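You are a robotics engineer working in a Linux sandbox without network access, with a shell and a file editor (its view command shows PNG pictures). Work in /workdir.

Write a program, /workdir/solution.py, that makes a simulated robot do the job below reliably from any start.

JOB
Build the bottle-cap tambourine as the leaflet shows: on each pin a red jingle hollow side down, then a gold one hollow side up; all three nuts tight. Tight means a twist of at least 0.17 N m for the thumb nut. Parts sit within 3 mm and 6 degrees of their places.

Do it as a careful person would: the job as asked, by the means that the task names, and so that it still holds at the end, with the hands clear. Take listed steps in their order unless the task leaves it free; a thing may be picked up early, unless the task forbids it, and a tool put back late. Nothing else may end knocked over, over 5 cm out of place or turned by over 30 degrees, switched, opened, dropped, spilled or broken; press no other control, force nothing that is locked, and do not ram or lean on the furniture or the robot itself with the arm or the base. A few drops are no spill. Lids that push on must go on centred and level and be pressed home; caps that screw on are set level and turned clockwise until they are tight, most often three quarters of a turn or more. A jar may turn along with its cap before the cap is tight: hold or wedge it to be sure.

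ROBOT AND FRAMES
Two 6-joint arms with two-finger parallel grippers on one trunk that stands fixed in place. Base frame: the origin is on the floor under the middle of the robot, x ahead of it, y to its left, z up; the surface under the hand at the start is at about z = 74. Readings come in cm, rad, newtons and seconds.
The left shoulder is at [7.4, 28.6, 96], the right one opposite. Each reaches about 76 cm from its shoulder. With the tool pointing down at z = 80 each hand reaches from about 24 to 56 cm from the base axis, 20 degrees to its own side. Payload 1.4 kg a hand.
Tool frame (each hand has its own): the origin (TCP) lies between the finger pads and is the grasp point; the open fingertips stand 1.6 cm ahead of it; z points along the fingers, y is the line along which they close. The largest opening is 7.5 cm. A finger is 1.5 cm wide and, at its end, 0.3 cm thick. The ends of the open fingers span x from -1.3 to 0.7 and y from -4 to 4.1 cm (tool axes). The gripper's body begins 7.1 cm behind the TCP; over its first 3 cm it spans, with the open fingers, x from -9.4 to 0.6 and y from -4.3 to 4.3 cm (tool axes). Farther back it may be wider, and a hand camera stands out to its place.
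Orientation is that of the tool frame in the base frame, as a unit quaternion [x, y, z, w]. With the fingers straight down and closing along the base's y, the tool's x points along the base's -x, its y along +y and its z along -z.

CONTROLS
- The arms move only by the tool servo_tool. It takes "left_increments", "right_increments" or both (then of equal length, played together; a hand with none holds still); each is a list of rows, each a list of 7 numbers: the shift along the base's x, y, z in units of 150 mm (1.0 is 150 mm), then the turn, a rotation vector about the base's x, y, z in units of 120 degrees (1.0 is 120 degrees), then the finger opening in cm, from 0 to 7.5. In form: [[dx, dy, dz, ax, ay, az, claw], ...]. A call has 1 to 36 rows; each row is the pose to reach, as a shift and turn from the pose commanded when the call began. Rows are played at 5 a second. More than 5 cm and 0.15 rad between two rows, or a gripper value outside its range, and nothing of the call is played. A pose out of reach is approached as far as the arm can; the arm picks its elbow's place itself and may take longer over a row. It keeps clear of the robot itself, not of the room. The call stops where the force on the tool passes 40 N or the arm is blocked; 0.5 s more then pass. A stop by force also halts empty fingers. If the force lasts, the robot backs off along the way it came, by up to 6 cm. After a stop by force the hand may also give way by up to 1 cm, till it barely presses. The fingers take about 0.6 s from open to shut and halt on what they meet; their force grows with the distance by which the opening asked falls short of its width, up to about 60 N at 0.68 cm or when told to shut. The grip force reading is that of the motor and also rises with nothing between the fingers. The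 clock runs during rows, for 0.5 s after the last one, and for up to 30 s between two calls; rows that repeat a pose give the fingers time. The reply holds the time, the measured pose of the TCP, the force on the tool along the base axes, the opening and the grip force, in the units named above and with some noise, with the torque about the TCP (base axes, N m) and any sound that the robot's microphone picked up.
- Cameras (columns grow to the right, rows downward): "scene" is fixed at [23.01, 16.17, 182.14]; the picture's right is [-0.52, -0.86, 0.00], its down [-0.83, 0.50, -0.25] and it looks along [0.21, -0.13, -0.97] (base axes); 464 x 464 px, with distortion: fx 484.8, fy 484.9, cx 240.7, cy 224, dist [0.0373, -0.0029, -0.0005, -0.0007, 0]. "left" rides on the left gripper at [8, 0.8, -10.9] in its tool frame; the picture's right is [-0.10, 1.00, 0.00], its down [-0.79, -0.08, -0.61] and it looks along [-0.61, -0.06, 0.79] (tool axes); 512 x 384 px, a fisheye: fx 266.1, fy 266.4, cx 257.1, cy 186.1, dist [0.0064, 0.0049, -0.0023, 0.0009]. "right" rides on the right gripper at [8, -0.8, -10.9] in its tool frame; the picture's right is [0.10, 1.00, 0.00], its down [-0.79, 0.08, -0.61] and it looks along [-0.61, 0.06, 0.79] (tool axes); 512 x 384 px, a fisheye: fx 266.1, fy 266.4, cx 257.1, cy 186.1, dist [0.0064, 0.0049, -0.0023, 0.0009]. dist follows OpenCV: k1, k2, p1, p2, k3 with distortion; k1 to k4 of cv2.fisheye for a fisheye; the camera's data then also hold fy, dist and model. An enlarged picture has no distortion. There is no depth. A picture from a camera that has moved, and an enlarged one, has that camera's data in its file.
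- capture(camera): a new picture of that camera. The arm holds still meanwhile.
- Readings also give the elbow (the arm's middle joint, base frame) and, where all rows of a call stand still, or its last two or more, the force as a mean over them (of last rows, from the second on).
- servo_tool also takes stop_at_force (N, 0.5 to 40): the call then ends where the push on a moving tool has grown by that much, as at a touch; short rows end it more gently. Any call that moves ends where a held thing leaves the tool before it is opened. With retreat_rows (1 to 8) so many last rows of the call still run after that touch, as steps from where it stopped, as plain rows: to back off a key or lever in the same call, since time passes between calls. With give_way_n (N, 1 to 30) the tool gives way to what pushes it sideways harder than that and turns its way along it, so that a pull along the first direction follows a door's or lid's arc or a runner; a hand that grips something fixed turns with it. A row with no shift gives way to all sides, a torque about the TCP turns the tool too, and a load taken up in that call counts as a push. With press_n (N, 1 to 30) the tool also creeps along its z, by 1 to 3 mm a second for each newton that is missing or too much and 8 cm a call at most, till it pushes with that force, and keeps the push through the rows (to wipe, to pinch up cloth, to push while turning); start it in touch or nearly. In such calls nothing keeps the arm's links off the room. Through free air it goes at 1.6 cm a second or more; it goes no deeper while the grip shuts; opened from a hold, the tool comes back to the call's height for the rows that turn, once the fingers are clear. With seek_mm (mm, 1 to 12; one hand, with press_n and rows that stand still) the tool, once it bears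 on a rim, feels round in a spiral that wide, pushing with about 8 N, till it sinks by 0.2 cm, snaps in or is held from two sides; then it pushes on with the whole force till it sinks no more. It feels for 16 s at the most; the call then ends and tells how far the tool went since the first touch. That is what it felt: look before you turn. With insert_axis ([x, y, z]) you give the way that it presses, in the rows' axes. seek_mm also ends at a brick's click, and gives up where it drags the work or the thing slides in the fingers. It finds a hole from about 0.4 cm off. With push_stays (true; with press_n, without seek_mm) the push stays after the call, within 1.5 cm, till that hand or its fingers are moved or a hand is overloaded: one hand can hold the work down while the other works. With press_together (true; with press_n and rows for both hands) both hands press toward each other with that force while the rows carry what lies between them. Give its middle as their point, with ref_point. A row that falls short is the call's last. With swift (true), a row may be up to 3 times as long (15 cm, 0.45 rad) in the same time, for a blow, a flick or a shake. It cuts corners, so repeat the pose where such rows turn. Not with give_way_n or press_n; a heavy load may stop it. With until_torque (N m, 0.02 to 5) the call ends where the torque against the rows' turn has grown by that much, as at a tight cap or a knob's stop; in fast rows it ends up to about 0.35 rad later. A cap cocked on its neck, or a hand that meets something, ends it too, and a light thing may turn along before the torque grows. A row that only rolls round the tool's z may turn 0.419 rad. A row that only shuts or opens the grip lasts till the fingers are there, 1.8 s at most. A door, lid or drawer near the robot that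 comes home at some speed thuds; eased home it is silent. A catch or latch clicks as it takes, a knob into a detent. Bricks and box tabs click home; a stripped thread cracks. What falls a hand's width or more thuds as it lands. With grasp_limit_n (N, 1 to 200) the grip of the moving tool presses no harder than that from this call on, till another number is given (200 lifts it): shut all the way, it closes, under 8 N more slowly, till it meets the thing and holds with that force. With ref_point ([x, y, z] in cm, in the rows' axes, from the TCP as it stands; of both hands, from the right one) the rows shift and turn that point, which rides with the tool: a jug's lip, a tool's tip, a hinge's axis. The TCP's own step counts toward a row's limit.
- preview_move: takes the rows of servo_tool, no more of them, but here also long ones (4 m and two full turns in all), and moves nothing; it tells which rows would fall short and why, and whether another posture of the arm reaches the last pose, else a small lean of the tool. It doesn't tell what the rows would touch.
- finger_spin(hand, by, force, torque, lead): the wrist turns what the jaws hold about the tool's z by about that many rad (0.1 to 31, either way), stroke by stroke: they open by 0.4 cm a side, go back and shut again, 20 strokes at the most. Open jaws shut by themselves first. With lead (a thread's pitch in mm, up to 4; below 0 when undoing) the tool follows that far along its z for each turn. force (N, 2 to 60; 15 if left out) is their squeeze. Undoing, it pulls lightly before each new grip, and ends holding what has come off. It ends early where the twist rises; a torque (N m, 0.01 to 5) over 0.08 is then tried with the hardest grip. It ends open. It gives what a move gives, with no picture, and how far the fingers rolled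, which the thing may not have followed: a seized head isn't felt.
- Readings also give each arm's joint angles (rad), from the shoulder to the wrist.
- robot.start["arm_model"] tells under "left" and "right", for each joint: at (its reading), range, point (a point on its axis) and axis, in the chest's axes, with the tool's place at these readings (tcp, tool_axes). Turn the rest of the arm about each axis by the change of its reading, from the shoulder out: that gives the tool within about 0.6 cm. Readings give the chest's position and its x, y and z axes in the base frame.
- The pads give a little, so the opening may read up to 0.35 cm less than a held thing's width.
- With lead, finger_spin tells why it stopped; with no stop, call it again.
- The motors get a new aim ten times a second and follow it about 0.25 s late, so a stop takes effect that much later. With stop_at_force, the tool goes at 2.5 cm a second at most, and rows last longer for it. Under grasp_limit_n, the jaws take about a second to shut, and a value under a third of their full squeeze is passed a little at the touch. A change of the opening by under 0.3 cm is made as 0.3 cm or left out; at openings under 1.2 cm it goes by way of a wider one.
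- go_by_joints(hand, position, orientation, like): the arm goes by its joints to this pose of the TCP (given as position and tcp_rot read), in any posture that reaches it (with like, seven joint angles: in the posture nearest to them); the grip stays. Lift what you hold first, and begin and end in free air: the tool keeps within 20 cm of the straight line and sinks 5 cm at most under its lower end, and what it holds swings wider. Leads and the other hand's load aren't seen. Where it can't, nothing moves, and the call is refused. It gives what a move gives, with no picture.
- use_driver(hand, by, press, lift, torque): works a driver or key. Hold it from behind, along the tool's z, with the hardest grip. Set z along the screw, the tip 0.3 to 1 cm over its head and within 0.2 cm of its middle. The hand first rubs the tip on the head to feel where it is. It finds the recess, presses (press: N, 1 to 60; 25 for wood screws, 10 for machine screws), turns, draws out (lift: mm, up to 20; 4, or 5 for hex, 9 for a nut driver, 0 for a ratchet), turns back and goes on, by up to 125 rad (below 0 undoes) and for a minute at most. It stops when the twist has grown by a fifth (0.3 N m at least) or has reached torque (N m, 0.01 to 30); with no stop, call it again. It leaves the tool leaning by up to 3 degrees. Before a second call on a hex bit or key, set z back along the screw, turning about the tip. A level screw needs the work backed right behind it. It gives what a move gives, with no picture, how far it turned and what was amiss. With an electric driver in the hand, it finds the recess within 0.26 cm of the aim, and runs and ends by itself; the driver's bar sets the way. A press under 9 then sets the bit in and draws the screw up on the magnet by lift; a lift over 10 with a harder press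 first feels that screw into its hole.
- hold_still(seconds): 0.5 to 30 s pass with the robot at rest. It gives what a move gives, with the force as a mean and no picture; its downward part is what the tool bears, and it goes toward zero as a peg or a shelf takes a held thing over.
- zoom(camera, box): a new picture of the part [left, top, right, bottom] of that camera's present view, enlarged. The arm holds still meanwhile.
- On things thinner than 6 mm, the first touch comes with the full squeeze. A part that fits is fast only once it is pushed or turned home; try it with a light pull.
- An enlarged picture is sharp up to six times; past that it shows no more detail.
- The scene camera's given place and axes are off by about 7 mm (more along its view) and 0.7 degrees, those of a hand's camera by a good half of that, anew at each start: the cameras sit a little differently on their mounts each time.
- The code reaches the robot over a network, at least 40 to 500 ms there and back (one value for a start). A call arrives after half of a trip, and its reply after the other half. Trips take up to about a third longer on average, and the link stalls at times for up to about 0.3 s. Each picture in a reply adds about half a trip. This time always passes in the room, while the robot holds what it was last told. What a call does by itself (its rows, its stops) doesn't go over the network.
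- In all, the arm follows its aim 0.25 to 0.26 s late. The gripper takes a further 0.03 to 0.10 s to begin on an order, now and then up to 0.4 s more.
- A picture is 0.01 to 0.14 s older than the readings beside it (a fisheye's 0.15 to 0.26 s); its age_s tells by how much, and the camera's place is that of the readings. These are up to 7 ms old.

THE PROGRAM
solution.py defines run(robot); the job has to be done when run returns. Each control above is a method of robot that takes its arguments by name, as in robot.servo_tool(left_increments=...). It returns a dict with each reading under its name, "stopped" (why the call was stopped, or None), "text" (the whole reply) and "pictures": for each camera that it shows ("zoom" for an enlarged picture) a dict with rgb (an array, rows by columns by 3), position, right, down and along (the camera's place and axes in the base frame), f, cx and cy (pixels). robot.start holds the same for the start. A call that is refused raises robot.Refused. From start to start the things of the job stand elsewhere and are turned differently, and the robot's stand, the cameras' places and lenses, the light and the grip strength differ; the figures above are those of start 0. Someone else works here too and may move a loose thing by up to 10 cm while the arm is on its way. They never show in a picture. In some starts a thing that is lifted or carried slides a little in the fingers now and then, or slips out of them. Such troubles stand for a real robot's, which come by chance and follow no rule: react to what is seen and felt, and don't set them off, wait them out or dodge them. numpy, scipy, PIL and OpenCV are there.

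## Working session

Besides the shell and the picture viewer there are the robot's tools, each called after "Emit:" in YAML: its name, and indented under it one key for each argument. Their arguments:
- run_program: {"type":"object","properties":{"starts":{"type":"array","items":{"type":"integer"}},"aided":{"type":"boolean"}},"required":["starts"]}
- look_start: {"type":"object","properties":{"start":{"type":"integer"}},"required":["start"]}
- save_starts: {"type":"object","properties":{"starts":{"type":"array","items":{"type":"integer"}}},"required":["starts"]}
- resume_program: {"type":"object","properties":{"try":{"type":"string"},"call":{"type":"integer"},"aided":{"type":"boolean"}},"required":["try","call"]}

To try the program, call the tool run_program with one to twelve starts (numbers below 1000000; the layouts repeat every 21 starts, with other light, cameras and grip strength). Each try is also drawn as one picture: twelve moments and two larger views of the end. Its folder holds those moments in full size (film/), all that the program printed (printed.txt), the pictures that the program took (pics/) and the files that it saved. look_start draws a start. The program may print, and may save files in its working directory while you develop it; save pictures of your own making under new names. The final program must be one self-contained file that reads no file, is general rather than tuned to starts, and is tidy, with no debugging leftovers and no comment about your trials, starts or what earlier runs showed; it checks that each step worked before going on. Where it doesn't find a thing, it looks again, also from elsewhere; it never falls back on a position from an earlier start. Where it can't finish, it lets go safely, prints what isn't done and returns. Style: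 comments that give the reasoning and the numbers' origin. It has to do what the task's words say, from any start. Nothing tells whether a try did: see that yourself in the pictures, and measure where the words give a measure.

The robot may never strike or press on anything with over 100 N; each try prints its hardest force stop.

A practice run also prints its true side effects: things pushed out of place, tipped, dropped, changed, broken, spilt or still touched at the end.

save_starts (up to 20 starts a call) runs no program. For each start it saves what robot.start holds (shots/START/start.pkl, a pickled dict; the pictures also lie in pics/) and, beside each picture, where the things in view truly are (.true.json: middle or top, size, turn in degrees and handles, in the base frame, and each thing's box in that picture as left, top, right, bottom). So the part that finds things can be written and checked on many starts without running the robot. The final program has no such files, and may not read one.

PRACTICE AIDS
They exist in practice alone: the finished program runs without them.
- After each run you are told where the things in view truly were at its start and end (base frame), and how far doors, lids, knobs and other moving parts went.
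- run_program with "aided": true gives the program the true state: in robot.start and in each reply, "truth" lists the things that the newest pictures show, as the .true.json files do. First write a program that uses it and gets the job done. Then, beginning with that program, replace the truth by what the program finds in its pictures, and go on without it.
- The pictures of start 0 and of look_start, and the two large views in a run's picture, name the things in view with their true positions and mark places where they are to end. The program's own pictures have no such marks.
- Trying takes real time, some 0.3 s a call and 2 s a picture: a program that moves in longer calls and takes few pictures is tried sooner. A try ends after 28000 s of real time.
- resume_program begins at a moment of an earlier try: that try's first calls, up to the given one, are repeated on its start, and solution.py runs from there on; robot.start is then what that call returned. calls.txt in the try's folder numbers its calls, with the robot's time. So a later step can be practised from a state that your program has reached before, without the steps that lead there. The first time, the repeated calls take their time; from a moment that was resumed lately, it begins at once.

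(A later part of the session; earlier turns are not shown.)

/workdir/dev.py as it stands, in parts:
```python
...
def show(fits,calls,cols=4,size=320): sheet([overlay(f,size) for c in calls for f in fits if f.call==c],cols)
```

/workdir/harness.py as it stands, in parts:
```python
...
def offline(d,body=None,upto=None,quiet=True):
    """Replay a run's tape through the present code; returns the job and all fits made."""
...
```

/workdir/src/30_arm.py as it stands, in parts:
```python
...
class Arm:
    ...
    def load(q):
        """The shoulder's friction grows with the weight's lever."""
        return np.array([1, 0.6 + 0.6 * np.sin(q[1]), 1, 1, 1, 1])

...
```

```bash
cd /workdir && cat src/40_job.py harness.py dev.py build.sh solution.py
```

```text
# ---------------------------------------------------------------- the job

FINGERTIP = 1.6         # cm from the TCP to the ends of the fingers
CARRY = 83.0            # TCP height at which a held part clears the bolts by a finger's breadth
TEAL_TOP = STAND_TOP + HOOP_THICK
LEANS = (0.0, 0.1, 0.2, 0.3, 0.4, 0.5, 0.58)    # rad; leaning the fingers outward adds up to 14 cm of reach


def raised(T, by):
    return shifted(T, by * UP)


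def at_height(T, z):
    return raised(T, z - T[2, 3])


def merged(places, within=2.5):
    """Mean places of clusters, the most often seen first."""
    groups = []
    for place in places:
        near = [g for g in groups if apart(np.mean(g, axis=0), place) < within]
        near[0].append(place) if near else groups.append([place])
    return [np.median(g, axis=0) for g in sorted(groups, key=len, reverse=True)]


class Job:
    def __init__(self, robot):
        self.robot = robot
        self.arms = self.left, self.right = Arm(robot, "left"), Arm(robot, "right")
        self.hoop = self.teal = None        # pose of the hoop's top; place of the teal hoop's top
        self.loose = {}                     # kind: places of the parts that still wait
        self.fitted = {kind: [] for kind in (RED, GOLD, BEAD, NUT)}      # kind: posts that have theirs

    # -- looking around

    def outlook(self, arm, radius, inward, lean):
        bearing = -arm.side * inward
        return pose(hand_axes(bearing, lean), np.r_[(arm.base + radius * heading(bearing))[:2], 95])

    def park(self, arm):
        T = self.outlook(arm, 27, -0.45, 0.15)
        if np.abs(gap(T, arm.pose)).max() > 1.5:
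            arm.move(at_height(arm.pose, max(arm.pose[2, 3], 86)), T, pace=4.5)

    def other(self, arm):
        return self.left if arm is self.right else self.right

    def sweep(self, arm):
        """Wide pictures of the arm's half of the table."""
        self.park(self.other(arm))
        views = []
        for outlook in ((29, -0.3, 0.15), (38, -0.2, 0.42), (38, 0.25, 0.42), (27, 0.6, 0.0)):
            arm.arrive(self.outlook(arm, *outlook), pace=4.5)
            views.append(arm.capture())
        return views

    def sight_ring(self, view, colour, z):
        place, match = spot_ring(view, colour, z)
        if match > 0.35:
            fit = fit_at(view, lambda eye: ring_edges(eye, colour), flat_pose(place), [3, 3, 2, 0.08, 0.08, 1e-3], 1.5)
            return fit if fit.share > 0.55 else None

    def circle_hoop(self, arm, place):
        """Zooms of the hoop from above, from both sides and from low down."""
        views = []
        for choices in ([(0, lean, 31) for lean in (0.05, 0.15, 0.25, 0.35, 0.45)],
                        [(roll, lean, 28) for roll in (0.9, 0.7, 0.5, 0.3) for lean in (0.35, 0.5, 0.62)],
                        [(0, 0.65, 27)],
                        [(roll, lean, 28) for roll in (-0.9, -0.7, -0.5, -0.3) for lean in (0.35, 0.5, 0.62)]):
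            for roll, lean, distance in choices:
                R = hand_axes(arm.bearing(place) - arm.side * roll, lean)
                sight = R @ [-np.sin(0.33), 0, np.cos(0.33)]      # the middle of what the fingers leave in view
                T = pose(R, place - distance * sight - R @ arm.mount[:3, 3])
                if arm.reaches(T, bent=0.65):
                    arm.arrive(T, pace=4.5)
                    views.append(arm.zoom([256, 130], 130))
                    break
        return views

    def survey(self):
        """Find everything, and calibrate the arms on the two hoops."""
        self.views, rings = [], {HOOP_TOP: [], TEAL_TOP: []}
        for arm in self.arms:
            views = self.sweep(arm)
            arm.grey = table_grey(views)
            for colour, z in (("wood", HOOP_TOP), ("teal", TEAL_TOP)):
                rings[z] += filter(None, (self.sight_ring(view, colour, z) for view in views))
            if not rings[HOOP_TOP]:
                raise Trouble("the pinned hoop is not in sight")
            zooms = self.circle_hoop(arm, max(rings[HOOP_TOP], key=lambda fit: fit.share).pose[:3, 3])
            arm.fingertips = find_fingertips(zooms)
            rings[HOOP_TOP] += filter(None, (self.sight_ring(view, "wood", HOOP_TOP) for view in zooms))
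            self.views += views
        log("misfits", calibrate(self.arms, rings).round(1))
        sharp = [fit for fit in rings[HOOP_TOP] if fit.view.fisheye is None]
        self.hoop = flat_pose([*np.median([fit.pose[:2, 3] for fit in sharp], axis=0), HOOP_TOP], spot_yaw(sharp))
        self.teal = np.r_[np.median([fit.pose[:2, 3] for fit in rings[TEAL_TOP]], axis=0), TEAL_TOP]
        for kind in self.fitted:
            self.loose[kind] = merged(place for view in self.views for place in self.waiting(view, kind))
            log(kind.name, np.round(self.loose[kind], 1)[:, :2].tolist())

    def waiting(self, view, kind):
        """Places of the loose parts of a kind. Jingles wait over the wooden tray, the rest on the bare table."""
        return [place for place, plain, _ in spot_parts(view, kind, kind.rest)
                if (plain < 0.75) == (kind.rest > TABLE) and min(apart(place, arm.base) for arm in self.arms) < 76]

    # -- small parts

    def grip_pose(self, kind, place, yaw, lean):
        """The hand's pose with its pads on a part that stands at place."""
        R = hand_axes(yaw, lean)
        height, depth = {RED: (0.1, 0.65), GOLD: (0.5, 0.65), BEAD: (1.3, 0.8), NUT: (0.6, 0.4)}[kind]
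        return pose(R, place + height * UP - R @ [0, 0, FINGERTIP - depth])

    def find_part(self, arm, kind, place):
        view = arm.zoom_on(place + kind.high * UP, 70)
        places = [p for p, *_ in spot_parts(view, kind, place[2]) if apart(p, place) < 2.6]
        if places:
            place = min(places, key=lambda p: apart(p, place))
            fit = fit_at(view, kind.edges, flat_pose(place), [1, 1, 0.15, 0.01, 0.01, 1e-3], 0.5, kind.rough)
            log("   found", kind.name, fit.pose[:3, 3], "share %.2f" % fit.share)
            if fit.share > 0.4:
                return fit.pose[:3, 3]

    def held_part(self, arm, kind, guess):
        """The part's pose in the tool's frame."""
        view = arm.zoom_on(apply(arm.pose @ guess, kind.high / 2 * UP), 46)
        fit = Fit(view, kind.edges, inverse(arm.mount) @ guess, [0.5, 0.5, 0.3, 0.03, 0.03, 1e-3], 0.5, kind.rough)
        held = arm.mount @ fit.local
        log("   held", gap(held, guess)[:3], np.degrees(gap(held, guess)[3:]), "share %.2f" % fit.share)
        return held

    def pick(self, arm, kind, place, lean):
        yaw = arm.bearing(place)
        arm.opening = 2 * kind.radius + 1.4
        hover = raised(self.grip_pose(kind, place, yaw, lean), kind.high + 1.8)
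        arm.arrive(at_height(arm.pose, max(CARRY, arm.pose[2, 3])), at_height(hover, CARRY), hover)
        place = self.find_part(arm, kind, place)
        grip = self.grip_pose(kind, place, yaw, lean)
        arm.arrive(raised(grip, kind.high + 1.2), grip, pace=1.5)
        log("   grip off", gap(arm.pose, grip)[:3])
        arm.fingers(0, grasp_limit_n=15)
        log("   width", arm.width, arm.reply[arm.name + "_grip_force"])
        guess = inverse(arm.pose) @ flat_pose(place)
        self.held_part(arm, kind, guess)
        arm.move(raised(arm.pose, 1.2), pace=0.5)
        arm.move(at_height(arm.pose, CARRY))
        return self.held_part(arm, kind, guess)

    def hoop_edges(self, eye):
        edges = ring_edges(eye, "wood") + rod_edges(eye, map(post_at, BOLTS), BOLT_RADIUS, 0.3, 2.5, "dark")
        for k in PINS:
            covered = 0.7 * sum(k in self.fitted[kind] for kind in (RED, GOLD))
            edges += rod_edges(eye, [post_at(k)], PIN_RADIUS, 0.3 + covered, PIN_HIGH - 0.2, "gold")
        return edges

    def refit_hoop(self, arm, k, reach):
        view = arm.zoom_on(apply(self.hoop, post_at(k)), 125)
        fit = fit_at(view, self.hoop_edges, self.hoop, [1, 1, 0.3, 0.005, 0.005, 0.03], reach)
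        log("   hoop", gap(fit.pose, self.hoop)[:3], np.degrees(gap(fit.pose, self.hoop)[3:]), "share %.2f" % fit.share)
        self.hoop = flat_pose([*fit.pose[:2, 3], HOOP_TOP], yaw_of(fit.pose))
        return fit.pose

    def thread(self, arm, kind, held, k, lean):
        high = PIN_HIGH if k in PINS else BOLT_HIGH
        tip = apply(self.hoop, post_at(k) + high * UP)
        R = hand_axes(arm.bearing(tip), lean)

        def over(tip, by):
            return pose(R, tip + by * UP - R @ held[:3, 3])

        point = apply(held, (kind.hole[1] if kind.jingle else 0) * UP)       # where the post enters the hole
        seat = {RED: 0.8, GOLD: 0.9, BEAD: 0.3}[kind]
        for attempt in range(4):
            hover = over(tip, 0.5)
            arm.arrive(at_height(hover, max(arm.pose[2, 3], hover[2, 3])), shifted(hover, 0.25 * heading(arm.bearing(tip))))
            arm.turn_joints(np.zeros(6))
            tip = apply(self.refit_hoop(arm, k, 0.7), post_at(k) + high * UP)
            t = arm.reply["t"]
            good = arm.aim(point, tip, 0.04)
            log("   aimed", good, "%.1f s" % (arm.reply["t"] - t), apply(arm.pose, point) - tip)
            if not good:
                continue
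            arm.sink(point, tip[2] - 0.8)
            log("   down", apply(arm.pose, point) - tip, arm.reply[arm.name + "_force"])
            if apply(arm.pose, point)[2] < tip[2] - 0.4:
                break
            self.held_part(arm, kind, held)
            tip = apply(self.refit_hoop(arm, k, 0.4), post_at(k) + high * UP)
            log("   BLOCKED", apply(arm.pose, point) - tip)
            arm.move(raised(arm.pose, 1.2), pace=0.6, free=False)
        R = arm.pose[:3, :3]
        arm.move(over(tip, seat - high), pace=0.5, free=False)
        log("   seat", (arm.pose @ held)[:3, 3] - tip - (seat - high) * UP, arm.reply[arm.name + "_force"])
        arm.fingers(2 * kind.radius + 1.4)
        arm.turn_joints(np.zeros(6))
        self.fitted[kind].append(k)
        H = self.refit_hoop(arm, k, 0.4)
        P = H @ flat_pose(post_at(k) + (0.6 if kind is GOLD else 0) * UP)
        f = fit_at(arm.zoom_on(apply(P, kind.high / 2 * UP), 46), kind.edges, P, [0.5, 0.5, 0.5, 0.01, 0.01, 1e-3], 0.5, kind.rough)
        log("   SEATED", gap(f.pose, P)[:3], np.degrees(gap(f.pose, P)[3:]), "%.2f" % f.share)
        arm.move(at_height(arm.pose, CARRY), pace=1.5)

    def fit_part(self, arm, kind, k):
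        place = min(self.loose[kind], key=lambda p: apart(p, self.hoop[:3, 3]))
        post = apply(self.hoop, post_at(k) + 0.5 * UP)
        lean = next(lean for bent in (0.7, 0.4) for lean in LEANS if arm.reaches(
            *(raised(self.grip_pose(kind, p, arm.bearing(p), lean), by) for p in (place, post) for by in (0, 7)), bent=bent))
        log(kind.name, "to", k, "lean", lean, "t", arm.reply["t"])
        self.park(self.other(arm))
        held = self.pick(arm, kind, place, lean)
        self.loose[kind] = [p for p in self.loose[kind] if p is not place]
        self.thread(arm, kind, held, k, lean)

    def steps(self):
        if self.hoop is None:
            self.survey()
            checkpoint(self)
        for arm, kind, posts in ((self.right, RED, PINS), (self.right, GOLD, PINS), (self.left, BEAD, BOLTS)):
            for k in posts:
                if k not in self.fitted[kind]:
                    self.fit_part(arm, kind, k)
                    checkpoint(self)


def log(*words):
    print(*words)


def checkpoint(job):
    pass
"""Development only: taping, checkpoints and resuming."""
import sys; sys.path.insert(0,'/workdir')
import pickle, io, traceback, numpy as np, core
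from tape import Tape, End
np.set_printoptions(precision=2,suppress=True,linewidth=200)
KINDS=lambda:{k.name:k for k in vars(core).values() if isinstance(k,core.Kind)}
class P(pickle.Pickler):
    def persistent_id(s,o):
        if isinstance(o,Tape): return 'robot'
        if isinstance(o,core.Kind): return o.name
class U(pickle.Unpickler):
    def persistent_load(s,i): return s.robot if i=='robot' else KINDS()[i]
def _getstate(v):
    d=dict(v.__dict__); d['layers']={}; return d
core.View.__getstate__=_getstate
def load(path,robot):
    u=U(open(path,'rb')); u.robot=robot; return u.load()
def go(robot,resume=None,body=None,quiet=True):
    """resume: (run dir, call)."""
    tape=Tape(robot); base=resume[1] if resume else 0
    lf=open('log.txt','w')
    def log(*w):
        print('[%d]'%(base+tape.i),*w,file=lf,flush=True)
        if not quiet: print(*w)
    def checkpoint(job):
        with open('ck_%d.pkl'%(base+tape.i),'wb') as f: P(f).dump(job)
        log('checkpoint')
    core.log=log; core.checkpoint=checkpoint
    job=load('/workdir/runs/%s/ck_%d.pkl'%resume,tape) if resume else core.Job(tape)
    with open('ck_start.pkl','wb') as f: P(f).dump(job)
    try: (body or core.Job.steps)(job)
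    except Exception:
        log(traceback.format_exc()); print(traceback.format_exc()[-400:])
    return job
def offline(d,body=None,upto=None,quiet=True):
    """Replay a run's tape through the present code; returns the job and all fits made."""
    tape=Tape(None,d+'/tape.pkl',upto or 0); fits=[]
    init=core.Fit.__init__
    def spy(s,view,shape,*a,**k):
        init(s,view,shape,*a,**k); s.shape=shape; s.call=tape.i; s.args=(a,k); s.model=[e for e in shape(core.inverse(s.local)[:3,3])]; fits.append(s)
    core.Fit.__init__=spy; core.log=(lambda *w:None) if quiet else (lambda *w:print('[%d]'%tape.i,*w))
    job=load(d+'/ck_start.pkl',tape)
    try: (body or core.Job.steps)(job)
    except End: pass
    except Exception: traceback.print_exc()
    core.Fit.__init__=init
    return job,fits
"""Development helpers."""
import sys; sys.path.insert(0,'/workdir')
from core import *
from tape import *
import glob, time, pickle
np.set_printoptions(precision=2,suppress=True,linewidth=220)
def replay(d):
    tp=read(d+'/tape.pkl')
    class Rb: start=unpack(tp[0][2])
    A={h:Arm(Rb,h) for h in ('left','right')}; views=[]
    for i,(name,kw,r) in enumerate(tp[1:]):
        if isinstance(r,str): continue
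        if name in('capture','zoom'):
            if kw['camera']=='scene': continue
            p=list(unpack(r)['pictures'].values())[0]; v=View(A[kw['camera']],p); v.box=kw.get("box"); v.pic=p; v.call=i+1; v.width=v.arm.width; v.truth=r.get('truth'); views.append(v)
        elif 'left_position' in r:
            for a in A.values(): a.take(r)
    return Rb.start,A,views
def draw(v,pts,scale=1,im=None,crop=None):
    im=(v.rgb if im is None else im).clip(0,255).astype(np.uint8)[...,::-1]; o=np.zeros(2)
    if crop is not None:
        x0,y0,x1,y1=[int(c) for c in crop]; P=600; im=cv2.copyMakeBorder(im,P,P,P,P,0)[y0+P:y1+P,x0+P:x1+P]; o=np.array([x0,y0])
    im=cv2.resize(im,None,fx=scale,fy=scale,interpolation=cv2.INTER_CUBIC if scale>=1 else cv2.INTER_AREA)
    for k,uv in enumerate(pts):
        c=[(0,255,0),(0,0,255),(255,0,0),(255,0,255),(0,255,255)][k%5]
        for u in np.asarray(uv).reshape(-1,2)-o:
            if np.all(np.isfinite(u)) and np.abs(u).max()<3000: cv2.circle(im,(int(round(((u[0]+.5)*scale-.5)*16)),int(round(((u[1]+.5)*scale-.5)*16))),12,c,-1,cv2.LINE_AA,4)
    return im
def sheet(ims,cols,out='/workdir/tmp/m.png'):
    h=max(i.shape[0] for i in ims); w=max(i.shape[1] for i in ims); M=np.zeros((h*((len(ims)+cols-1)//cols),w*cols,3),np.uint8)
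    for k,i in enumerate(ims): M[k//cols*h:k//cols*h+i.shape[0],k%cols*w:k%cols*w+i.shape[1]]=i
    cv2.imwrite(out,M)
import harness
def overlay(f,size=400,pad=1.25):
    v=f.view; uv=np.vstack([v.pixels(apply(f.local,e[0])) for e in f.model if len(e[0])]); H,W=v.rgb.shape[:2]
    lo=np.clip(uv.min(0),0,[W,H]); hi=np.clip(uv.max(0),0,[W,H]); c=(lo+hi)/2; h=min(max(hi-lo)/2*pad,W/2)
    im=draw(v,[f.found],size/(2*int(h)),crop=[int(c[0])-int(h),int(c[1])-int(h),int(c[0])+int(h),int(c[1])+int(h)])
    s=size/(2*int(h)); o=np.array([int(c[0])-int(h),int(c[1])-int(h)])
    for u in (uv-o+.5)*s-.5:
        if 0<=u[0]<im.shape[1]-1 and 0<=u[1]<im.shape[0]-1: im[int(round(u[1])),int(round(u[0]))]=(255,0,255)
    cv2.putText(im,'%d %.2f'%(f.call,f.share),(3,14),0,0.5,(255,255,255),1); return im
def show(fits,calls,cols=4,size=320): sheet([overlay(f,size) for c in calls for f in fits if f.call==c],cols)
#!/bin/bash
cd /workdir; cat src/*.py > core.py
import sys; sys.path.insert(0,'/workdir')
import harness
def run(robot):
    harness.go(robot)
```

```bash
cd /workdir && cat runs/010_start7/log.txt | cut -c1-150 | head -170
```

```text
[34] misfits [3.3 0.4 1.3 1.6 2.2 3.3 2.  1.4 1.9 1.8 2.6 2.2 4.6 2.5 1.3 0.7 1.3]
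[34] red jingle [[34.6, -37.5], [35.8, -32.5], [33.5, -42.5], [36.9, -27.5], [32.5, -47.6]]
[34] gold jingle [[40.2, -38.8], [39.1, -43.9], [38.0, -48.9], [42.4, -28.7], [41.3, -33.8]]
[34] bead [[19.7, 8.2], [24.0, 11.2], [25.9, 3.0]]
[34] nut [[59.2, -34.3], [22.2, -11.3], [26.6, -15.5]]
[34] checkpoint
[34] red jingle to 1 lean 0.2 t 63.0
[36]    found red jingle [ 36.68 -27.35  76.46] share 0.91
[37]    grip off [-0.03  0.04 -0.01]
[38]    width 3.04 13.6
[39]    held [ 0.12  0.05 -0.09] [-0.92 -0.45  0.19] share 0.90
[42]    held [ 0.1   0.05 -0.06] [-0.58 -0.81  0.12] share 0.97
[45]    hoop [ 0.01  0.06 -0.05] [ 0.33  0.25 -0.79] share 0.66
[54]    aimed True 8.2 s [0.55 0.32 2.04]
[55]    down [-0.29 -0.2  -0.68] [-4.8, -2.3, 2.1]
[56]    seat [-0.25 -0.11 -0.08] [-13.6, -7.8, 0.7]
[59]    hoop [-0.01 -0.01 -0.08] [ 0.27  0.4  -0.33] share 0.52
[60]    SEATED [0.07 0.1  0.6 ] [ 0.16 -0.12 -0.  ] 0.75
[61] checkpoint
[61] red jingle to 2 lean 0.3 t 99.7
[63]    found red jingle [ 35.47 -32.38  76.5 ] share 0.92
[64]    grip off [-0.18  0.02 -0.09]
[65]    width 3.0 13.9
[66]    held [ 0.03  0.04 -0.01] [-0.67 -0.82  0.21] share 0.94
[69]    held [0.02 0.04 0.01] [-0.68 -0.9   0.21] share 1.00
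[72]    hoop [-0.18 -0.13 -0.  ] [0.53 0.29 0.2 ] share 0.64
[78]    aimed True 5.6 s [0.26 0.19 1.02]
[79]    down [-0.05  0.08  0.11] [-8.6, -7.0, 4.3]
[80]    held [ 0.02 -0.01 -0.06] [ 0.62  0.72 -0.19] share 0.92
[81]    hoop [-0.06 -0.05 -0.19] [ 0.6   0.35 -0.06] share 0.56
[81]    BLOCKED [0.   0.14 0.3 ]
[85]    hoop [ 0.03  0.06 -0.01] [0.55 0.31 0.11] share 0.62
[91]    aimed True 5.6 s [0.32 0.24 1.07]
[92]    down [0.03 0.05 0.1 ] [-9.6, -6.4, 4.5]
[93]    held [ 0.04 -0.01 -0.08] [ 0.45  0.88 -0.15] share 0.94
[94]    hoop [-0.05 -0.03 -0.22] [ 0.69  0.23 -0.12] share 0.56
[94]    BLOCKED [0.07 0.1  0.29]
[98]    hoop [0.06 0.05 0.  ] [0.55 0.28 0.09] share 0.63
[103]    aimed True 4.6 s [0.33 0.23 1.12]
[104]    down [0.03 0.03 0.1 ] [-10.8, -7.4, 4.6]
[105]    held [ 0.05 -0.01 -0.09] [ 0.4   1.06 -0.13] share 0.90
[106]    hoop [-0.03 -0.1  -0.17] [ 0.54  0.42 -0.12] share 0.56
[106]    BLOCKED [0.05 0.15 0.29]
[110]    hoop [0.03 0.11 0.01] [0.57 0.27 0.12] share 0.62
[122]    aimed False 11.0 s [0.3  0.22 1.04]
[123]    seat [0.23 0.22 0.81] [3.8, 2.1, 5.5]
[126]    hoop [ 0.02 -0.1  -0.01] [ 0.53  0.29 -0.17] share 0.52
[127]    SEATED [-0.12  0.39  0.22] [-0.01 -0.    0.  ] 0.07
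[128] checkpoint
[128] red jingle to 4 lean 0.0 t 175.3
[130]    found red jingle [ 34.45 -37.42  76.39] share 0.95
[131]    grip off [-0.09 -0.03 -0.11]
[132]    width 3.04 14.6
[133]    held [ 0.05 -0.01 -0.06] [ 0.02 -0.44  0.  ] share 0.89
[136]    held [ 0.05 -0.01 -0.06] [ 0.01 -1.5   0.  ] share 0.96
[139]    hoop [0.02 0.01 0.07] [0.34 0.5  0.13] share 0.52
[151]    aimed False 10.6 s [0.24 0.22 1.05]
[154]    hoop [0.   0.01 0.07] [0.35 0.53 0.02] share 0.54
[159]    aimed True 4.5 s [0.29 0.36 1.13]
[160]    down [0.04 0.14 0.18] [-5.8, -6.8, 4.9]
[161]    held [-0.11  0.    0.13] [-0.35  2.42 -0.02] share 0.85
[162]    hoop [-0.04 -0.09 -0.12] [ 0.31  0.73 -0.03] share 0.47
[162]    BLOCKED [0.06 0.23 0.35]
[166]    hoop [0.04 0.08 0.05] [0.33 0.54 0.03] share 0.51
[169]    aimed True 2.9 s [0.3  0.29 0.95]
[170]    down [0.04 0.04 0.19] [-7.9, -8.3, 5.5]
[171]    held [-0.11  0.    0.1 ] [-0.24  3.13 -0.02] share 0.91
[172]    hoop [-0.05 -0.1  -0.09] [ 0.3   0.72 -0.1 ] share 0.45
[172]    BLOCKED [0.07 0.13 0.32]
[176]    hoop [-0.    0.07  0.07] [0.29 0.57 0.14] share 0.52
[188]    aimed False 10.5 s [0.21 0.25 1.19]
[189]    seat [0.19 0.23 0.9 ] [2.2, 3.0, 6.2]
[192]    hoop [ 0.02 -0.05  0.1 ] [ 0.33  0.71 -0.18] share 0.43
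[193]    SEATED [0.28 0.35 0.26] [-0.02  0.    0.  ] 0.03
[194] checkpoint
[194] red jingle to 5 lean 0.0 t 248.6
[196]    found red jingle [ 33.35 -42.43  76.37] share 0.93
[197]    grip off [ 0.03  0.01 -0.03]
[198]    width 3.07 13.4
[199]    held [ 0.1   0.01 -0.07] [-0.2  -0.52 -0.  ] share 0.88
[202]    held [ 0.11  0.02 -0.07] [-0.37 -1.31  0.  ] share 0.92
[205]    hoop [-0.06  0.01  0.17] [0.45 0.6  0.38] share 0.54
[217]    aimed False 10.5 s [0.24 0.17 0.9 ]
[220]    hoop [0.02 0.03 0.15] [ 0.44  0.5  -0.14] share 0.57
[232]    aimed False 10.6 s [0.36 0.28 1.22]
[235]    hoop [-0.   -0.03  0.14] [ 0.44  0.54 -0.02] share 0.57
[241]    aimed True 5.5 s [0.41 0.37 1.23]
[242]    down [-0.12  0.01  0.07] [-3.7, -4.0, 6.0]
[243]    held [-0.33 -0.04 -0.  ] [ 0.09  0.82 -0.01] share 0.40
[244]    hoop [-0.04 -0.01  0.01] [0.46 0.68 0.19] share 0.50
[244]    BLOCKED [-0.08  0.06  0.18]
[248]    hoop [-0.02 -0.    0.16] [ 0.44  0.52 -0.05] share 0.58
[251]    aimed True 2.9 s [0.35 0.33 1.  ]
[252]    down [-0.05  0.05  0.04] [-5.1, -4.8, 4.9]
[253]    held [-0.31 -0.04 -0.04] [-0.05  0.71 -0.01] share 0.32
[254]    hoop [-0.06 -0.02 -0.01] [ 0.4   0.64 -0.01] share 0.52
[254]    BLOCKED [0.01 0.07 0.19]
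[256]    seat [-0.16 -0.07  0.07] [-0.1, 0.5, 2.6]
[259]    hoop [ 0.07 -0.04  0.18] [ 0.3   0.38 -0.22] share 0.47
[260]    SEATED [-0.13 -0.09  0.22] [ 0.07 -0.05 -0.  ] 0.74
[261] checkpoint
[261] red jingle to 7 lean 0.0 t 322.2
[263]    found red jingle [ 32.28 -47.46  76.34] share 0.88
[264]    grip off [ 0.03 -0.01  0.02]
[265]    width 3.07 14.6
[266]    held [ 0.1  -0.01 -0.08] [-0.31 -0.36  0.  ] share 0.82
[269]    held [ 0.11 -0.01 -0.08] [-0.19 -0.95  0.01] share 0.89
[272]    hoop [-0.03  0.17  0.1 ] [0.24 0.43 0.12] share 0.44
[284]    aimed False 10.7 s [0.31 0.16 0.82]
[287]    hoop [0.01 0.   0.08] [ 0.23  0.38 -0.06] share 0.48
[299]    aimed False 10.5 s [0.56 0.34 1.27]
[302]    hoop [-0.02 -0.01  0.11] [0.27 0.41 0.1 ] share 0.47
[306]    aimed True 3.7 s [0.47 0.21 1.14]
[307]    down [-0.42 -0.23 -0.74] [-5.8, -2.9, 1.2]
[308]    seat [-0.16 -0.08  0.06] [-8.7, -4.2, 1.5]
[311]    hoop [-0.08 -0.12  0.09] [ 0.23  0.61 -0.27] share 0.40
[312]    SEATED [-0.07  0.01  0.23] [ 0.01 -0.1  -0.  ] 0.85
[313] checkpoint
[313] gold jingle to 1 lean 0.2 t 380.4
[315]    found gold jingle [ 42.12 -28.53  76.81] share 0.83
[316]    grip off [-0.05  0.02  0.06]
[317]    width 3.04 14.9
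[318]    held [-0.   -0.    0.04] [ 0.4  -2.12 -0.07] share 0.86
[321]    held [-0.   -0.    0.05] [ 0.24 -1.97 -0.05] share 0.91
[324]    hoop [ 0.15  0.2  -0.01] [ 0.3   0.35 -0.57] share 0.51
[329]    aimed True 4.5 s [0.13 0.09 0.44]
[330]    down [-0.27 -0.04 -0.88] [-9.2, -6.0, 1.3]
[331]    seat [ 0.1   0.07 -0.01] [-13.8, -8.8, 0.8]
[334]    hoop [ 0.02 -0.   -0.01] [0.31 0.37 0.63] share 0.46
[335]    SEATED [-0.11 -0.1   0.33] [ 0.18 -0.18 -0.  ] 0.82
[336] checkpoint
[336] gold jingle to 2 lean 0.3 t 409.1
[338]    found gold jingle [ 40.86 -33.52  76.89] share 0.85
[339]    grip off [ 0.01 -0.04  0.04]
[340]    width 3.04 10.1
[341]    held [-0.05 -0.    0.14] [ 0.06 -2.26 -0.01] share 0.89
[344]    held [-0.03 -0.    0.13] [ 0.2  -1.97 -0.06] share 0.94
[347]    hoop [-0.07  0.   -0.02] [ 0.43  0.27 -0.37] share 0.51
[352]    aimed True 4.7 s [0.19 0.1  0.64]
[353]    down [-0.26 -0.2  -0.9 ] [-7.9, -5.5, 0.9]
[354]    seat [0.03 0.06 0.13] [-10.2, -8.1, 1.0]
[357]    hoop [ 0.08 -0.02 -0.02] [0.46 0.31 0.21] share 0.46
[358]    SEATED [-0.17 -0.24 -0.28] [ 0.22 -0.1  -0.  ] 0.86
[359] checkpoint
[359] gold jingle to 4 lean 0.0 t 439.5
[361]    found gold jingle [ 39.93 -38.59  76.7 ] share 0.84
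[362]    grip off [ 0.01 -0.   -0.01]
[363]    width 3.04 14.7
[364]    held [0.09 0.03 0.  ] [ 0.19 -1.26  0.01] share 0.78
[367]    held [0.11 0.03 0.  ] [ 0.4  -1.14  0.01] share 0.92
[370]    hoop [-0.06 -0.1   0.01] [0.45 0.61 0.28] share 0.54
[375]    aimed True 4.6 s [0.19 0.2  0.67]
[376]    down [-0.35 -0.21 -0.8 ] [-3.8, -4.1, 2.1]
[377]    seat [-0.02  0.11 -0.04] [-8.3, -9.6, 0.8]
[380]    hoop [-0.09  0.03  0.05] [ 0.56  0.69 -0.08] share 0.40
[381]    SEATED [-0.3  -0.24  0.37] [ 0.06 -0.11 -0.  ] 0.40
[382] checkpoint
[382] gold jingle to 5 lean 0.0 t 470.8
[384]    found gold jingle [ 38.78 -43.61  76.72] share 0.78
[385]    grip off [-0.04 -0.08 -0.08]
[386]    width 3.04 15.4
[387]    held [0.03 0.   0.  ] [ 0.44 -1.29  0.  ] share 0.83
[390]    held [0.04 0.   0.  ] [ 0.52 -1.22  0.  ] share 0.93
[393]    hoop [-0.02 -0.03  0.17] [0.5  0.57 0.18] share 0.52
[398]    aimed True 4.6 s [0.17 0.13 0.41]
[399]    down [-0.38 -0.38 -0.97] [-6.1, -4.4, 1.2]
[400]    seat [-0.    0.01  0.03] [-7.4, -7.3, 2.3]
[403]    hoop [-0.16 -0.06  0.2 ] [0.16 0.43 0.18] share 0.45
[404]    SEATED [ 0.01 -0.03  0.35] [ 0.1  -0.02 -0.  ] 0.77
[405] checkpoint
```

```bash
cd /workdir && tail -n +171 runs/010_start7/log.txt | cut -c1-150; echo ------; grep -E "to [0-9]|aimed|down|BLOCKED|SEATED|seat|Error|bead|nut" runs/010_start28/log.txt | cut -c1-130
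```

```text
[405] gold jingle to 7 lean 0.0 t 502.2
[407]    found gold jingle [ 37.7  -48.65  76.72] share 0.84
[408]    grip off [0.02 0.02 0.01]
[409]    width 3.04 14.9
[410]    held [0.01 0.05 0.04] [-0.22 -1.4   0.  ] share 0.85
[413]    held [0.03 0.05 0.01] [-0.35 -1.02 -0.  ] share 0.88
[416]    hoop [0.02 0.16 0.1 ] [ 0.26  0.4  -0.34] share 0.48
[425]    aimed True 8.2 s [0.19 0.06 0.39]
[426]    down [-0.28 -0.15 -0.68] [-4.4, -2.3, 2.1]
[427]    seat [-0.03  0.01  0.01] [-9.5, -3.6, 1.6]
[430]    hoop [-0.1  -0.05  0.11] [ 0.21  0.44 -0.36] share 0.46
[431]    SEATED [0.   0.01 0.25] [ 0.01 -0.08 -0.  ] 0.75
[432] checkpoint
[432] bead to 0 lean 0.5 t 35.6
[435]    found bead [25.71  3.09 74.25] share 0.99
[436]    grip off [-0.14  0.17 -0.06]
[437]    width 1.88 16.1
[438]    held [ 0.08 -0.14 -0.09] [ 0.29 -0.06 -0.16] share 0.56
[441]    held [ 0.1  -0.14 -0.1 ] [ 0.25 -0.07 -0.13] share 0.64
[444]    hoop [0.19 0.18 0.07] [-0.06  0.04 -1.83] share 0.46
[454]    aimed True 8.8 s [ 0.07 -0.04  0.36]
[455]    down [-0.06  0.05 -0.12] [-10.8, 9.3, 3.3]
[456]    held [-0.   -0.    0.01] [ 0.03 -0.01 -0.02] share 0.62
[457]    hoop [ 0.06  0.16 -0.06] [ 0.    0.12 -1.77] share 0.47
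[457]    BLOCKED [0.07 0.06 0.03]
[461]    hoop [-0.04 -0.15  0.08] [-0.12  0.06 -1.43] share 0.46
[466]    aimed True 4.6 s [0.   0.01 0.05]
[467]    down [-0.06 -0.01 -0.09] [-10.1, 11.8, 3.6]
[468]    held [-0.01 -0.    0.01] [ 0.11 -0.02 -0.06] share 0.63
[469]    hoop [ 0.    0.1  -0.04] [-0.01  0.13 -2.71] share 0.44
[469]    BLOCKED [0.25 0.14 0.05]
[473]    hoop [-0.02 -0.13  0.08] [-0.17  0.07  0.2 ] share 0.49
[479]    aimed True 5.6 s [ 0.11 -0.12  0.43]
[480]    down [-0.17  0.1  -0.62] [-5.0, 4.6, 1.6]
[481]    seat [ 0.56 -0.48  3.29] [-5.1, 4.8, 11.4]
[484]    hoop [ 0.87 -0.51 -0.28] [-0.44 -0.12  0.75] share 0.44
[485]    SEATED [-0.44 -0.12  0.01] [ 0.78  1.16 -0.01] 0.93
[486] checkpoint
[486] bead to 3 lean 0.0 t 601.1
[488]    found bead [24.04 11.44 74.18] share 0.71
[489]    grip off [ 0.32  0.54 -0.62]
[490]    width 1.91 16.1
[491]    held [-0.01  0.56 -0.07] [ 0.12  0.55 -0.01] share 0.64
[494]    held [-0.01  0.56 -0.07] [0.07 0.48 0.  ] share 0.63
[497]    hoop [-0.14 -0.03  0.04] [ 0.13  0.29 -0.76] share 0.31
[500]    aimed True 2.8 s [-0.39  0.29 -1.24]
[501]    down [-0.39  0.32 -1.35] [6.4, -4.5, -0.5]
[502]    seat [-0.31  0.22 -0.38] [-12.7, 8.0, 2.5]
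[505]    hoop [-0.09  0.18  0.03] [0.26 0.23 0.47] share 0.20
[506]    SEATED [-0.12 -0.03 -0.02] [-0.02  0.09  0.  ] 0.63
[507] checkpoint
[507] bead to 6 lean 0.2 t 630.8
[509]    found bead [19.77  8.27 74.27] share 0.98
[510]    grip off [0.85 0.03 4.12]
[511]    width 0.0 31.1
[512]    held [ 0.01 -0.01 -0.06] [ 0.13  0.03 -0.03] share 0.97
[515]    held [-0.96 -0.    2.18] [-0.03 -2.74 -0.08] share 0.96
[518]    hoop [ 0.06 -0.01  0.15] [ 0.01  0.23 -0.23] share 0.63
[527]    aimed True 8.3 s [-0.06  0.07 -0.14]
[528]    down [-0.46  0.61 -1.36] [-1.0, 1.2, 1.9]
[529]    seat [-0.4   0.47 -0.44] [-5.9, 7.2, 1.5]
[532]    hoop [-0.02  0.01  0.15] [ 0.08  0.23 -0.03] share 0.56
[533]    SEATED [-0.1   0.02 -0.04] [-0. -0. -0.] 0.00
[534] checkpoint
------
[34] bead [[24.1, 11.2], [26.0, 3.0], [19.7, 7.9]]
[34] nut [[59.3, -34.4], [22.3, -11.3], [26.7, -15.5]]
[34] red jingle to 1 lean 0.2 t 59.8
[48]    aimed True 2.8 s [0.3  0.15 0.87]
[49]    down [-0.2  -0.14 -0.6 ] [-7.5, -3.6, 1.4]
[50]    seat [0.13 0.04 0.09] [-11.0, -5.5, 0.4]
[54]    SEATED [0.02 0.02 0.23] [ 0.06 -0.07 -0.  ] 0.81
[55] red jingle to 2 lean 0.3 t 88.7
[69]    aimed True 2.6 s [0.42 0.31 1.47]
[70]    down [0.03 0.11 0.18] [-5.1, -5.0, 5.1]
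[72]    BLOCKED [0.05 0.15 0.32]
[88]    aimed False 9.6 s [0.1  0.11 1.43]
[103]    aimed False 10.0 s [0.34 0.26 1.58]
[118]    aimed False 9.6 s [0.2  0.19 1.45]
[119]    seat [0.19 0.14 0.84] [0.6, 0.6, 5.7]
[123]    SEATED [-0.12  0.38  0.2 ] [-0.01 -0.    0.  ] 0.06
[124] red jingle to 4 lean 0.0 t 158.5
[139]    aimed True 3.3 s [0.19 0.19 0.66]
[140]    down [-0.22 -0.23 -0.68] [-2.7, -1.1, 2.2]
[141]    seat [-0.04 -0.03  0.08] [-8.7, -8.7, 0.7]
[145]    SEATED [-0.02  0.03  0.24] [ 0.08 -0.07 -0.  ] 0.73
[146] red jingle to 5 lean 0.0 t 187.1
[159]    aimed True 1.8 s [0.34 0.29 1.  ]
[160]    down [-0.02 -0.01  0.1 ] [-4.1, -3.3, 5.8]
[162]    BLOCKED [0.01 0.05 0.25]
[172]    aimed True 5.1 s [0.31 0.28 0.87]
[173]    down [ 0.04 -0.01  0.1 ] [-5.6, -6.5, 6.3]
[175]    BLOCKED [0.03 0.08 0.25]
[185]    aimed True 4.8 s [0.37 0.35 1.14]
[186]    down [0.   0.04 0.14] [-4.0, -4.0, 5.6]
[188]    BLOCKED [-0.02  0.19  0.26]
[197]    aimed True 4.2 s [0.43 0.37 1.18]
[198]    down [-0.01  0.04  0.12] [-5.3, -4.7, 6.8]
[200]    BLOCKED [0.04 0.11 0.26]
[202]    seat [-0.14 -0.1   0.07] [0.1, 1.4, 2.9]
[206]    SEATED [-0.1  -0.04  0.22] [ 0.13 -0.01 -0.  ] 0.74
[207] red jingle to 7 lean 0.0 t 252.3
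[222]    aimed True 3.3 s [0.38 0.17 0.98]
[223]    down [-0.5  -0.27 -0.86] [-5.3, -2.8, 2.1]
[224]    seat [-0.29 -0.16  0.1 ] [-10.6, -4.4, 2.3]
[228]    SEATED [-0.05  0.01  0.26] [ 0.02 -0.07 -0.  ] 0.79
[229] gold jingle to 1 lean 0.2 t 281.3
[251]    aimed True 8.6 s [0.27 0.14 0.83]
[252]    down [-0.08 -0.07 -0.35] [-3.1, -1.3, 2.1]
[254]    BLOCKED [-0.12 -0.02 -0.26]
[264]    aimed True 5.2 s [0.65 0.35 2.37]
[265]    down [-0.22 -0.15 -1.  ] [-11.4, -7.0, 0.5]
[266]    seat [0.28 0.14 0.21] [-14.6, -8.4, 0.0]
[270]    SEATED [0.13 0.04 0.48] [ 0.13 -0.21 -0.  ] 0.85
[271] gold jingle to 2 lean 0.3 t 325.6
[290]    aimed True 6.6 s [0.18 0.13 0.65]
[291]    down [-0.19 -0.14 -0.77] [-8.5, -7.6, -0.1]
[292]    seat [0.05 0.06 0.15] [-10.8, -8.3, 0.8]
[296]    SEATED [-0.19 -0.19 -0.25] [ 0.24 -0.08 -0.  ] 0.83
[297] gold jingle to 4 lean 0.0 t 356.5
[311]    aimed True 2.5 s [0.18 0.18 0.63]
[312]    down [-0.18 -0.19 -0.61] [-1.7, -2.3, 1.7]
[313]    seat [-0.05 -0.08  0.08] [-9.0, -9.2, 0.7]
[317]    SEATED [-0.04  0.02  0.22] [ 0.02 -0.01 -0.  ] 0.80
[318] gold jingle to 5 lean 0.0 t 384.2
[333]    aimed True 3.3 s [0.17 0.15 0.41]
[334]    down [-0.27 -0.21 -0.7 ] [-4.4, -3.5, 2.7]
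[335]    seat [0.03 0.05 0.1 ] [-4.7, -3.8, 1.2]
[339]    SEATED [-0.05  0.02  0.35] [ 0.01 -0.09 -0.  ] 0.79
[340] gold jingle to 7 lean 0.0 t 413.2
[363]    aimed False 9.5 s [0.14 0.04 0.53]
[366]    aimed True 0.0 s [0.31 0.13 0.77]
[367]    down [-0.36 -0.23 -0.77] [-5.1, -2.3, 2.6]
[368]    seat [-0.03 -0.04  0.07] [-9.1, -4.6, 1.4]
[372]    SEATED [ 0.03 -0.02  0.23] [ 0.07 -0.06 -0.  ] 0.78
[373] bead to 0 lean 0.5 t 33.8
[376]    found bead [25.74  3.   74.24] share 0.99
[393]    aimed True 6.9 s [ 0.15 -0.16  0.71]
[394]    down [-0.03  0.01 -0.09] [-4.9, 3.7, 4.3]
[396]    BLOCKED [ 0.14  0.21 -0.01]
[405]    aimed True 4.2 s [ 0.01 -0.03  0.24]
[406]    down [-0.08  0.04 -0.12] [-8.0, 7.1, 2.4]
[408]    BLOCKED [0.15 0.18 0.01]
[424]    aimed False 9.7 s [-0.05  0.07  0.39]
[439]    aimed False 9.7 s [0.05 0.03 0.46]
[440]    seat [ 0.74 -0.67  3.43] [-3.3, 3.6, 11.7]
[444]    SEATED [-0.44  0.36  0.61] [ 0.53  0.39 -0.01] 0.60
[445] bead to 3 lean 0.0 t 527.7
TypeError: unsupported operand type(s) for +: 'NoneType' and 'float'
```

```bash
cd /workdir && cat tape.py; ls runs/010_start7 | head -30; cat > tmp/a.py <<'E'
from dev import *
job,fits=harness.offline('runs/010_start7')
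pickle.dump(0,open('/dev/null','wb'))
show(fits,[80,93,105,161,171,243,253,60],cols=4,size=380)
E
./py tmp/a.py
```

```text
"""Development only: record the calls of a try, and replay them to rebuild the program's state."""
import pickle, cv2, numpy as np, time, os
def pack(r):
    r=dict(r); ps={}
    for k,p in r.get('pictures',{}).items():
        p=dict(p); p['rgb']=cv2.imencode('.png',p['rgb'],[cv2.IMWRITE_PNG_COMPRESSION,1])[1].tobytes(); ps[k]=p
    r['pictures']=ps; return r
def unpack(r):
    r=dict(r); ps={}
    for k,p in r.get('pictures',{}).items():
        p=dict(p); p['rgb']=cv2.imdecode(np.frombuffer(p['rgb'],np.uint8),1); ps[k]=p
    r['pictures']=ps; return r
def read(path):
    out=[]
    with open(path,'rb') as f:
        while True:
            try: out.append(pickle.load(f))
            except Exception: return out
class End(BaseException): pass
class Tape:
    def __init__(s,robot,old=None,n=0,out='tape.pkl'):
        s.robot=robot; s.Refused=robot.Refused if robot else type('Refused',(Exception,),{})
        s.old=read(old) if old else None; s.n=(n or len(s.old)-1) if old else 0; s.i=0
        s.f=open(out,'wb') if robot else None
        s.start=unpack(s.old[0][2]) if old else robot.start
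        s.put(('start',{},pack(s.start))); s.warned=0; s.t=0
    def put(s,e):
        if s.f: pickle.dump(e,s.f); s.f.flush()
    def __getattr__(s,name):
        if name.startswith('_'): raise AttributeError(name)
        def call(**kw):
            s.i+=1
            if s.i<=s.n:
                e=s.old[s.i]
                if e[0]!=name: print('TAPE MISMATCH',s.i,e[0],name); raise End()
                s.put(e)
                if isinstance(e[2],str): raise s.Refused(e[2])
                r=unpack(e[2])
            else:
                if not s.robot: raise End()
                try: r=getattr(s.robot,name)(**kw)
                except s.Refused as x:
                    s.put((name,kw,str(x))); raise
                s.put((name,kw,pack(r)))
            s.t=r.get('t',s.t)
            return r
        return call
calls.txt
ck_128.pkl
ck_194.pkl
ck_261.pkl
ck_313.pkl
ck_336.pkl
ck_34.pkl
ck_359.pkl
ck_382.pkl
ck_405.pkl
ck_432.pkl
ck_486.pkl
ck_507.pkl
ck_534.pkl
ck_61.pkl
ck_start.pkl
film
film.png
log.txt
pics
printed.txt
solution.py
tape.pkl
```

View /workdir/tmp/m.png

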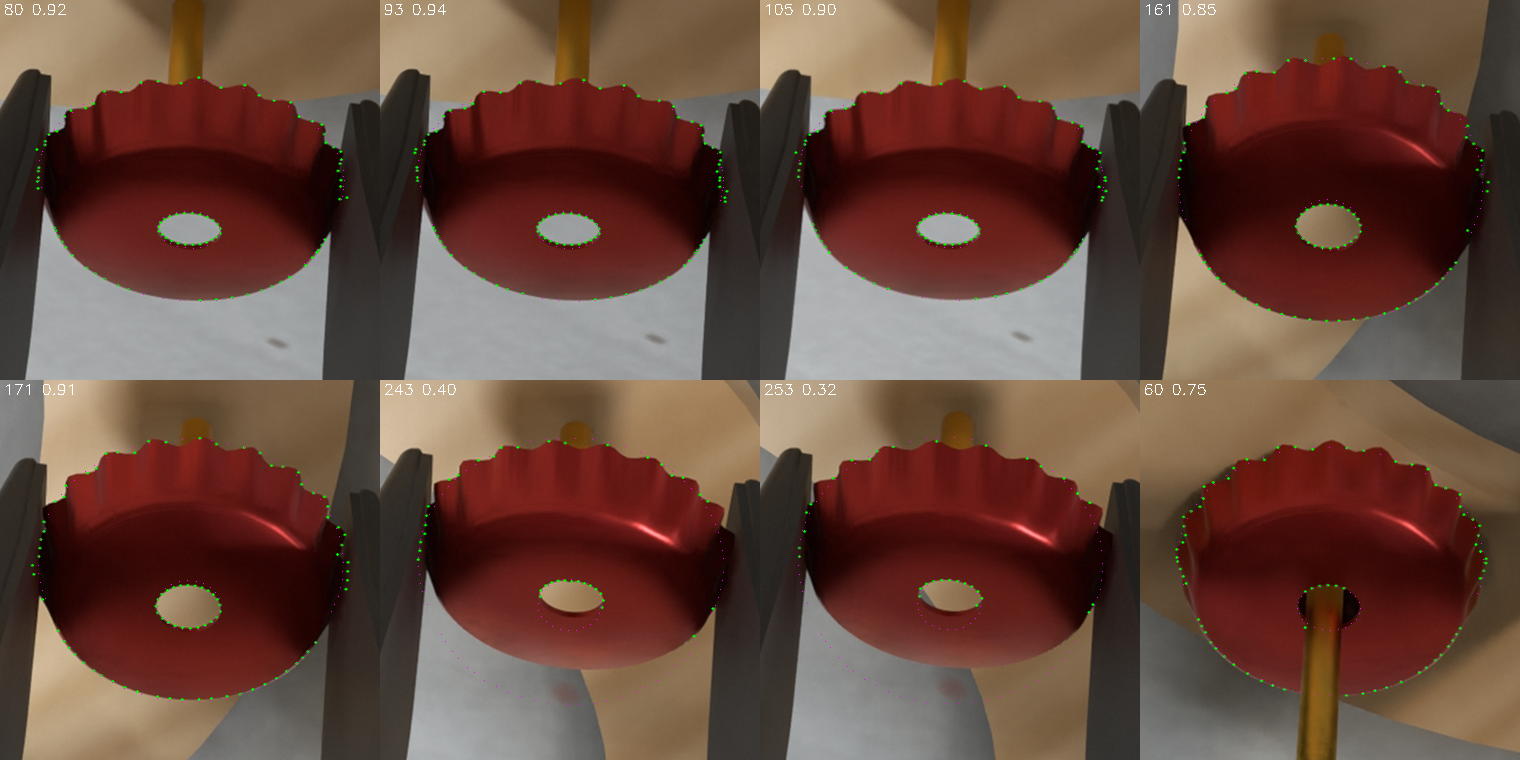

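```bash
cd /workdir && ls shots/0 shots/0/pics; python3 - <<'E'
import json
d=json.load(open('/workdir/shots/0/pics/000_scene.true.json'))
d=d if isinstance(d,list) else d.get('things',d)
for t in d: print(json.dumps(t)[:260])
E
```

```text
shots/0:
pics
start.pkl

shots/0/pics:
000_left.json
000_left.png
000_left.true.json
000_right.json
000_right.png
000_right.true.json
000_scene.json
000_scene.png
000_scene.true.json
{"name": "pinned hoop", "centre": [52.3, 3.3, 76.6], "size": [20.0, 20.0, 5.3], "yaw": -12.0, "tilt": 0, "foot_top_z": [74.0, 79.3], "box": [178, 166, 265, 250]}
{"name": "teal hoop", "centre": [54.9, 36.7, 75.9], "size": [20.0, 20.0, 0.9], "yaw": -49.0, "tilt": 0, "foot_top_z": [75.5, 76.4], "box": [37, 225, 131, 316]}
{"name": "red jingle", "centre": [45.5, -17.6, 76.5], "size": [3.2, 3.2, 0.6], "yaw": -87.0, "tilt": 0, "foot_top_z": [76.2, 76.8], "box": [307, 178, 321, 192]}
{"name": "gold jingle", "centre": [51.1, -17.3, 77.0], "size": [3.2, 3.2, 0.7], "yaw": -87.0, "tilt": 0, "foot_top_z": [76.7, 77.3], "box": [294, 157, 307, 171]}
{"name": "red jingle", "centre": [45.8, -22.8, 76.5], "size": [3.2, 3.2, 0.6], "yaw": -64.0, "tilt": 0, "foot_top_z": [76.2, 76.8], "box": [325, 167, 339, 180]}
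{"name": "gold jingle", "centre": [51.4, -22.5, 77.0], "size": [3.2, 3.2, 0.7], "yaw": -64.0, "tilt": 0, "foot_top_z": [76.7, 77.3], "box": [311, 146, 326, 159]}
{"name": "red jingle", "centre": [46.1, -27.9, 76.5], "size": [3.2, 3.2, 0.6], "yaw": -41.0, "tilt": 0, "foot_top_z": [76.2, 76.8], "box": [343, 155, 357, 168]}
{"name": "gold jingle", "centre": [51.6, -27.7, 77.0], "size": [3.2, 3.2, 0.7], "yaw": -41.0, "tilt": 0, "foot_top_z": [76.7, 77.3], "box": [330, 135, 343, 147]}
{"name": "red jingle", "centre": [46.3, -33.1, 76.5], "size": [3.2, 3.2, 0.6], "yaw": -18.0, "tilt": 0, "foot_top_z": [76.2, 76.8], "box": [361, 143, 374, 155]}
{"name": "gold jingle", "centre": [51.9, -32.9, 77.0], "size": [3.2, 3.2, 0.7], "yaw": -18.0, "tilt": 0, "foot_top_z": [76.7, 77.3], "box": [347, 123, 362, 136]}
{"name": "red jingle", "centre": [46.6, -38.3, 76.5], "size": [3.2, 3.2, 0.6], "yaw": 5.0, "tilt": 0, "foot_top_z": [76.2, 76.8], "box": [378, 132, 389, 142]}
{"name": "gold jingle", "centre": [52.2, -38.1, 77.0], "size": [3.2, 3.2, 0.7], "yaw": 5.0, "tilt": 0, "foot_top_z": [76.7, 77.3], "box": [365, 113, 378, 125]}
{"name": "spacer bead", "centre": [38.1, 19.0, 75.1], "size": [2.0, 2.0, 2.2], "yaw": 92.0, "tilt": 0, "foot_top_z": [74.0, 76.2], "box": [187, 289, 197, 299]}
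{"name": "spacer bead", "centre": [33.8, 28.8, 75.1], "size": [2.0, 2.0, 2.2], "yaw": -78.0, "tilt": 0, "foot_top_z": [74.0, 76.2], "box": [157, 331, 168, 341]}
{"name": "spacer bead", "centre": [29.4, 42.8, 75.1], "size": [2.0, 2.0, 2.2], "yaw": 142.0, "tilt": 0, "foot_top_z": [74.0, 76.2], "box": [107, 385, 119, 396]}
{"name": "thumb nut", "centre": [59.9, -28.4, 74.4], "size": [2.5, 2.5, 0.9], "yaw": -130.0, "tilt": 0, "foot_top_z": [74.0, 74.9], "box": [312, 111, 323, 122]}
```

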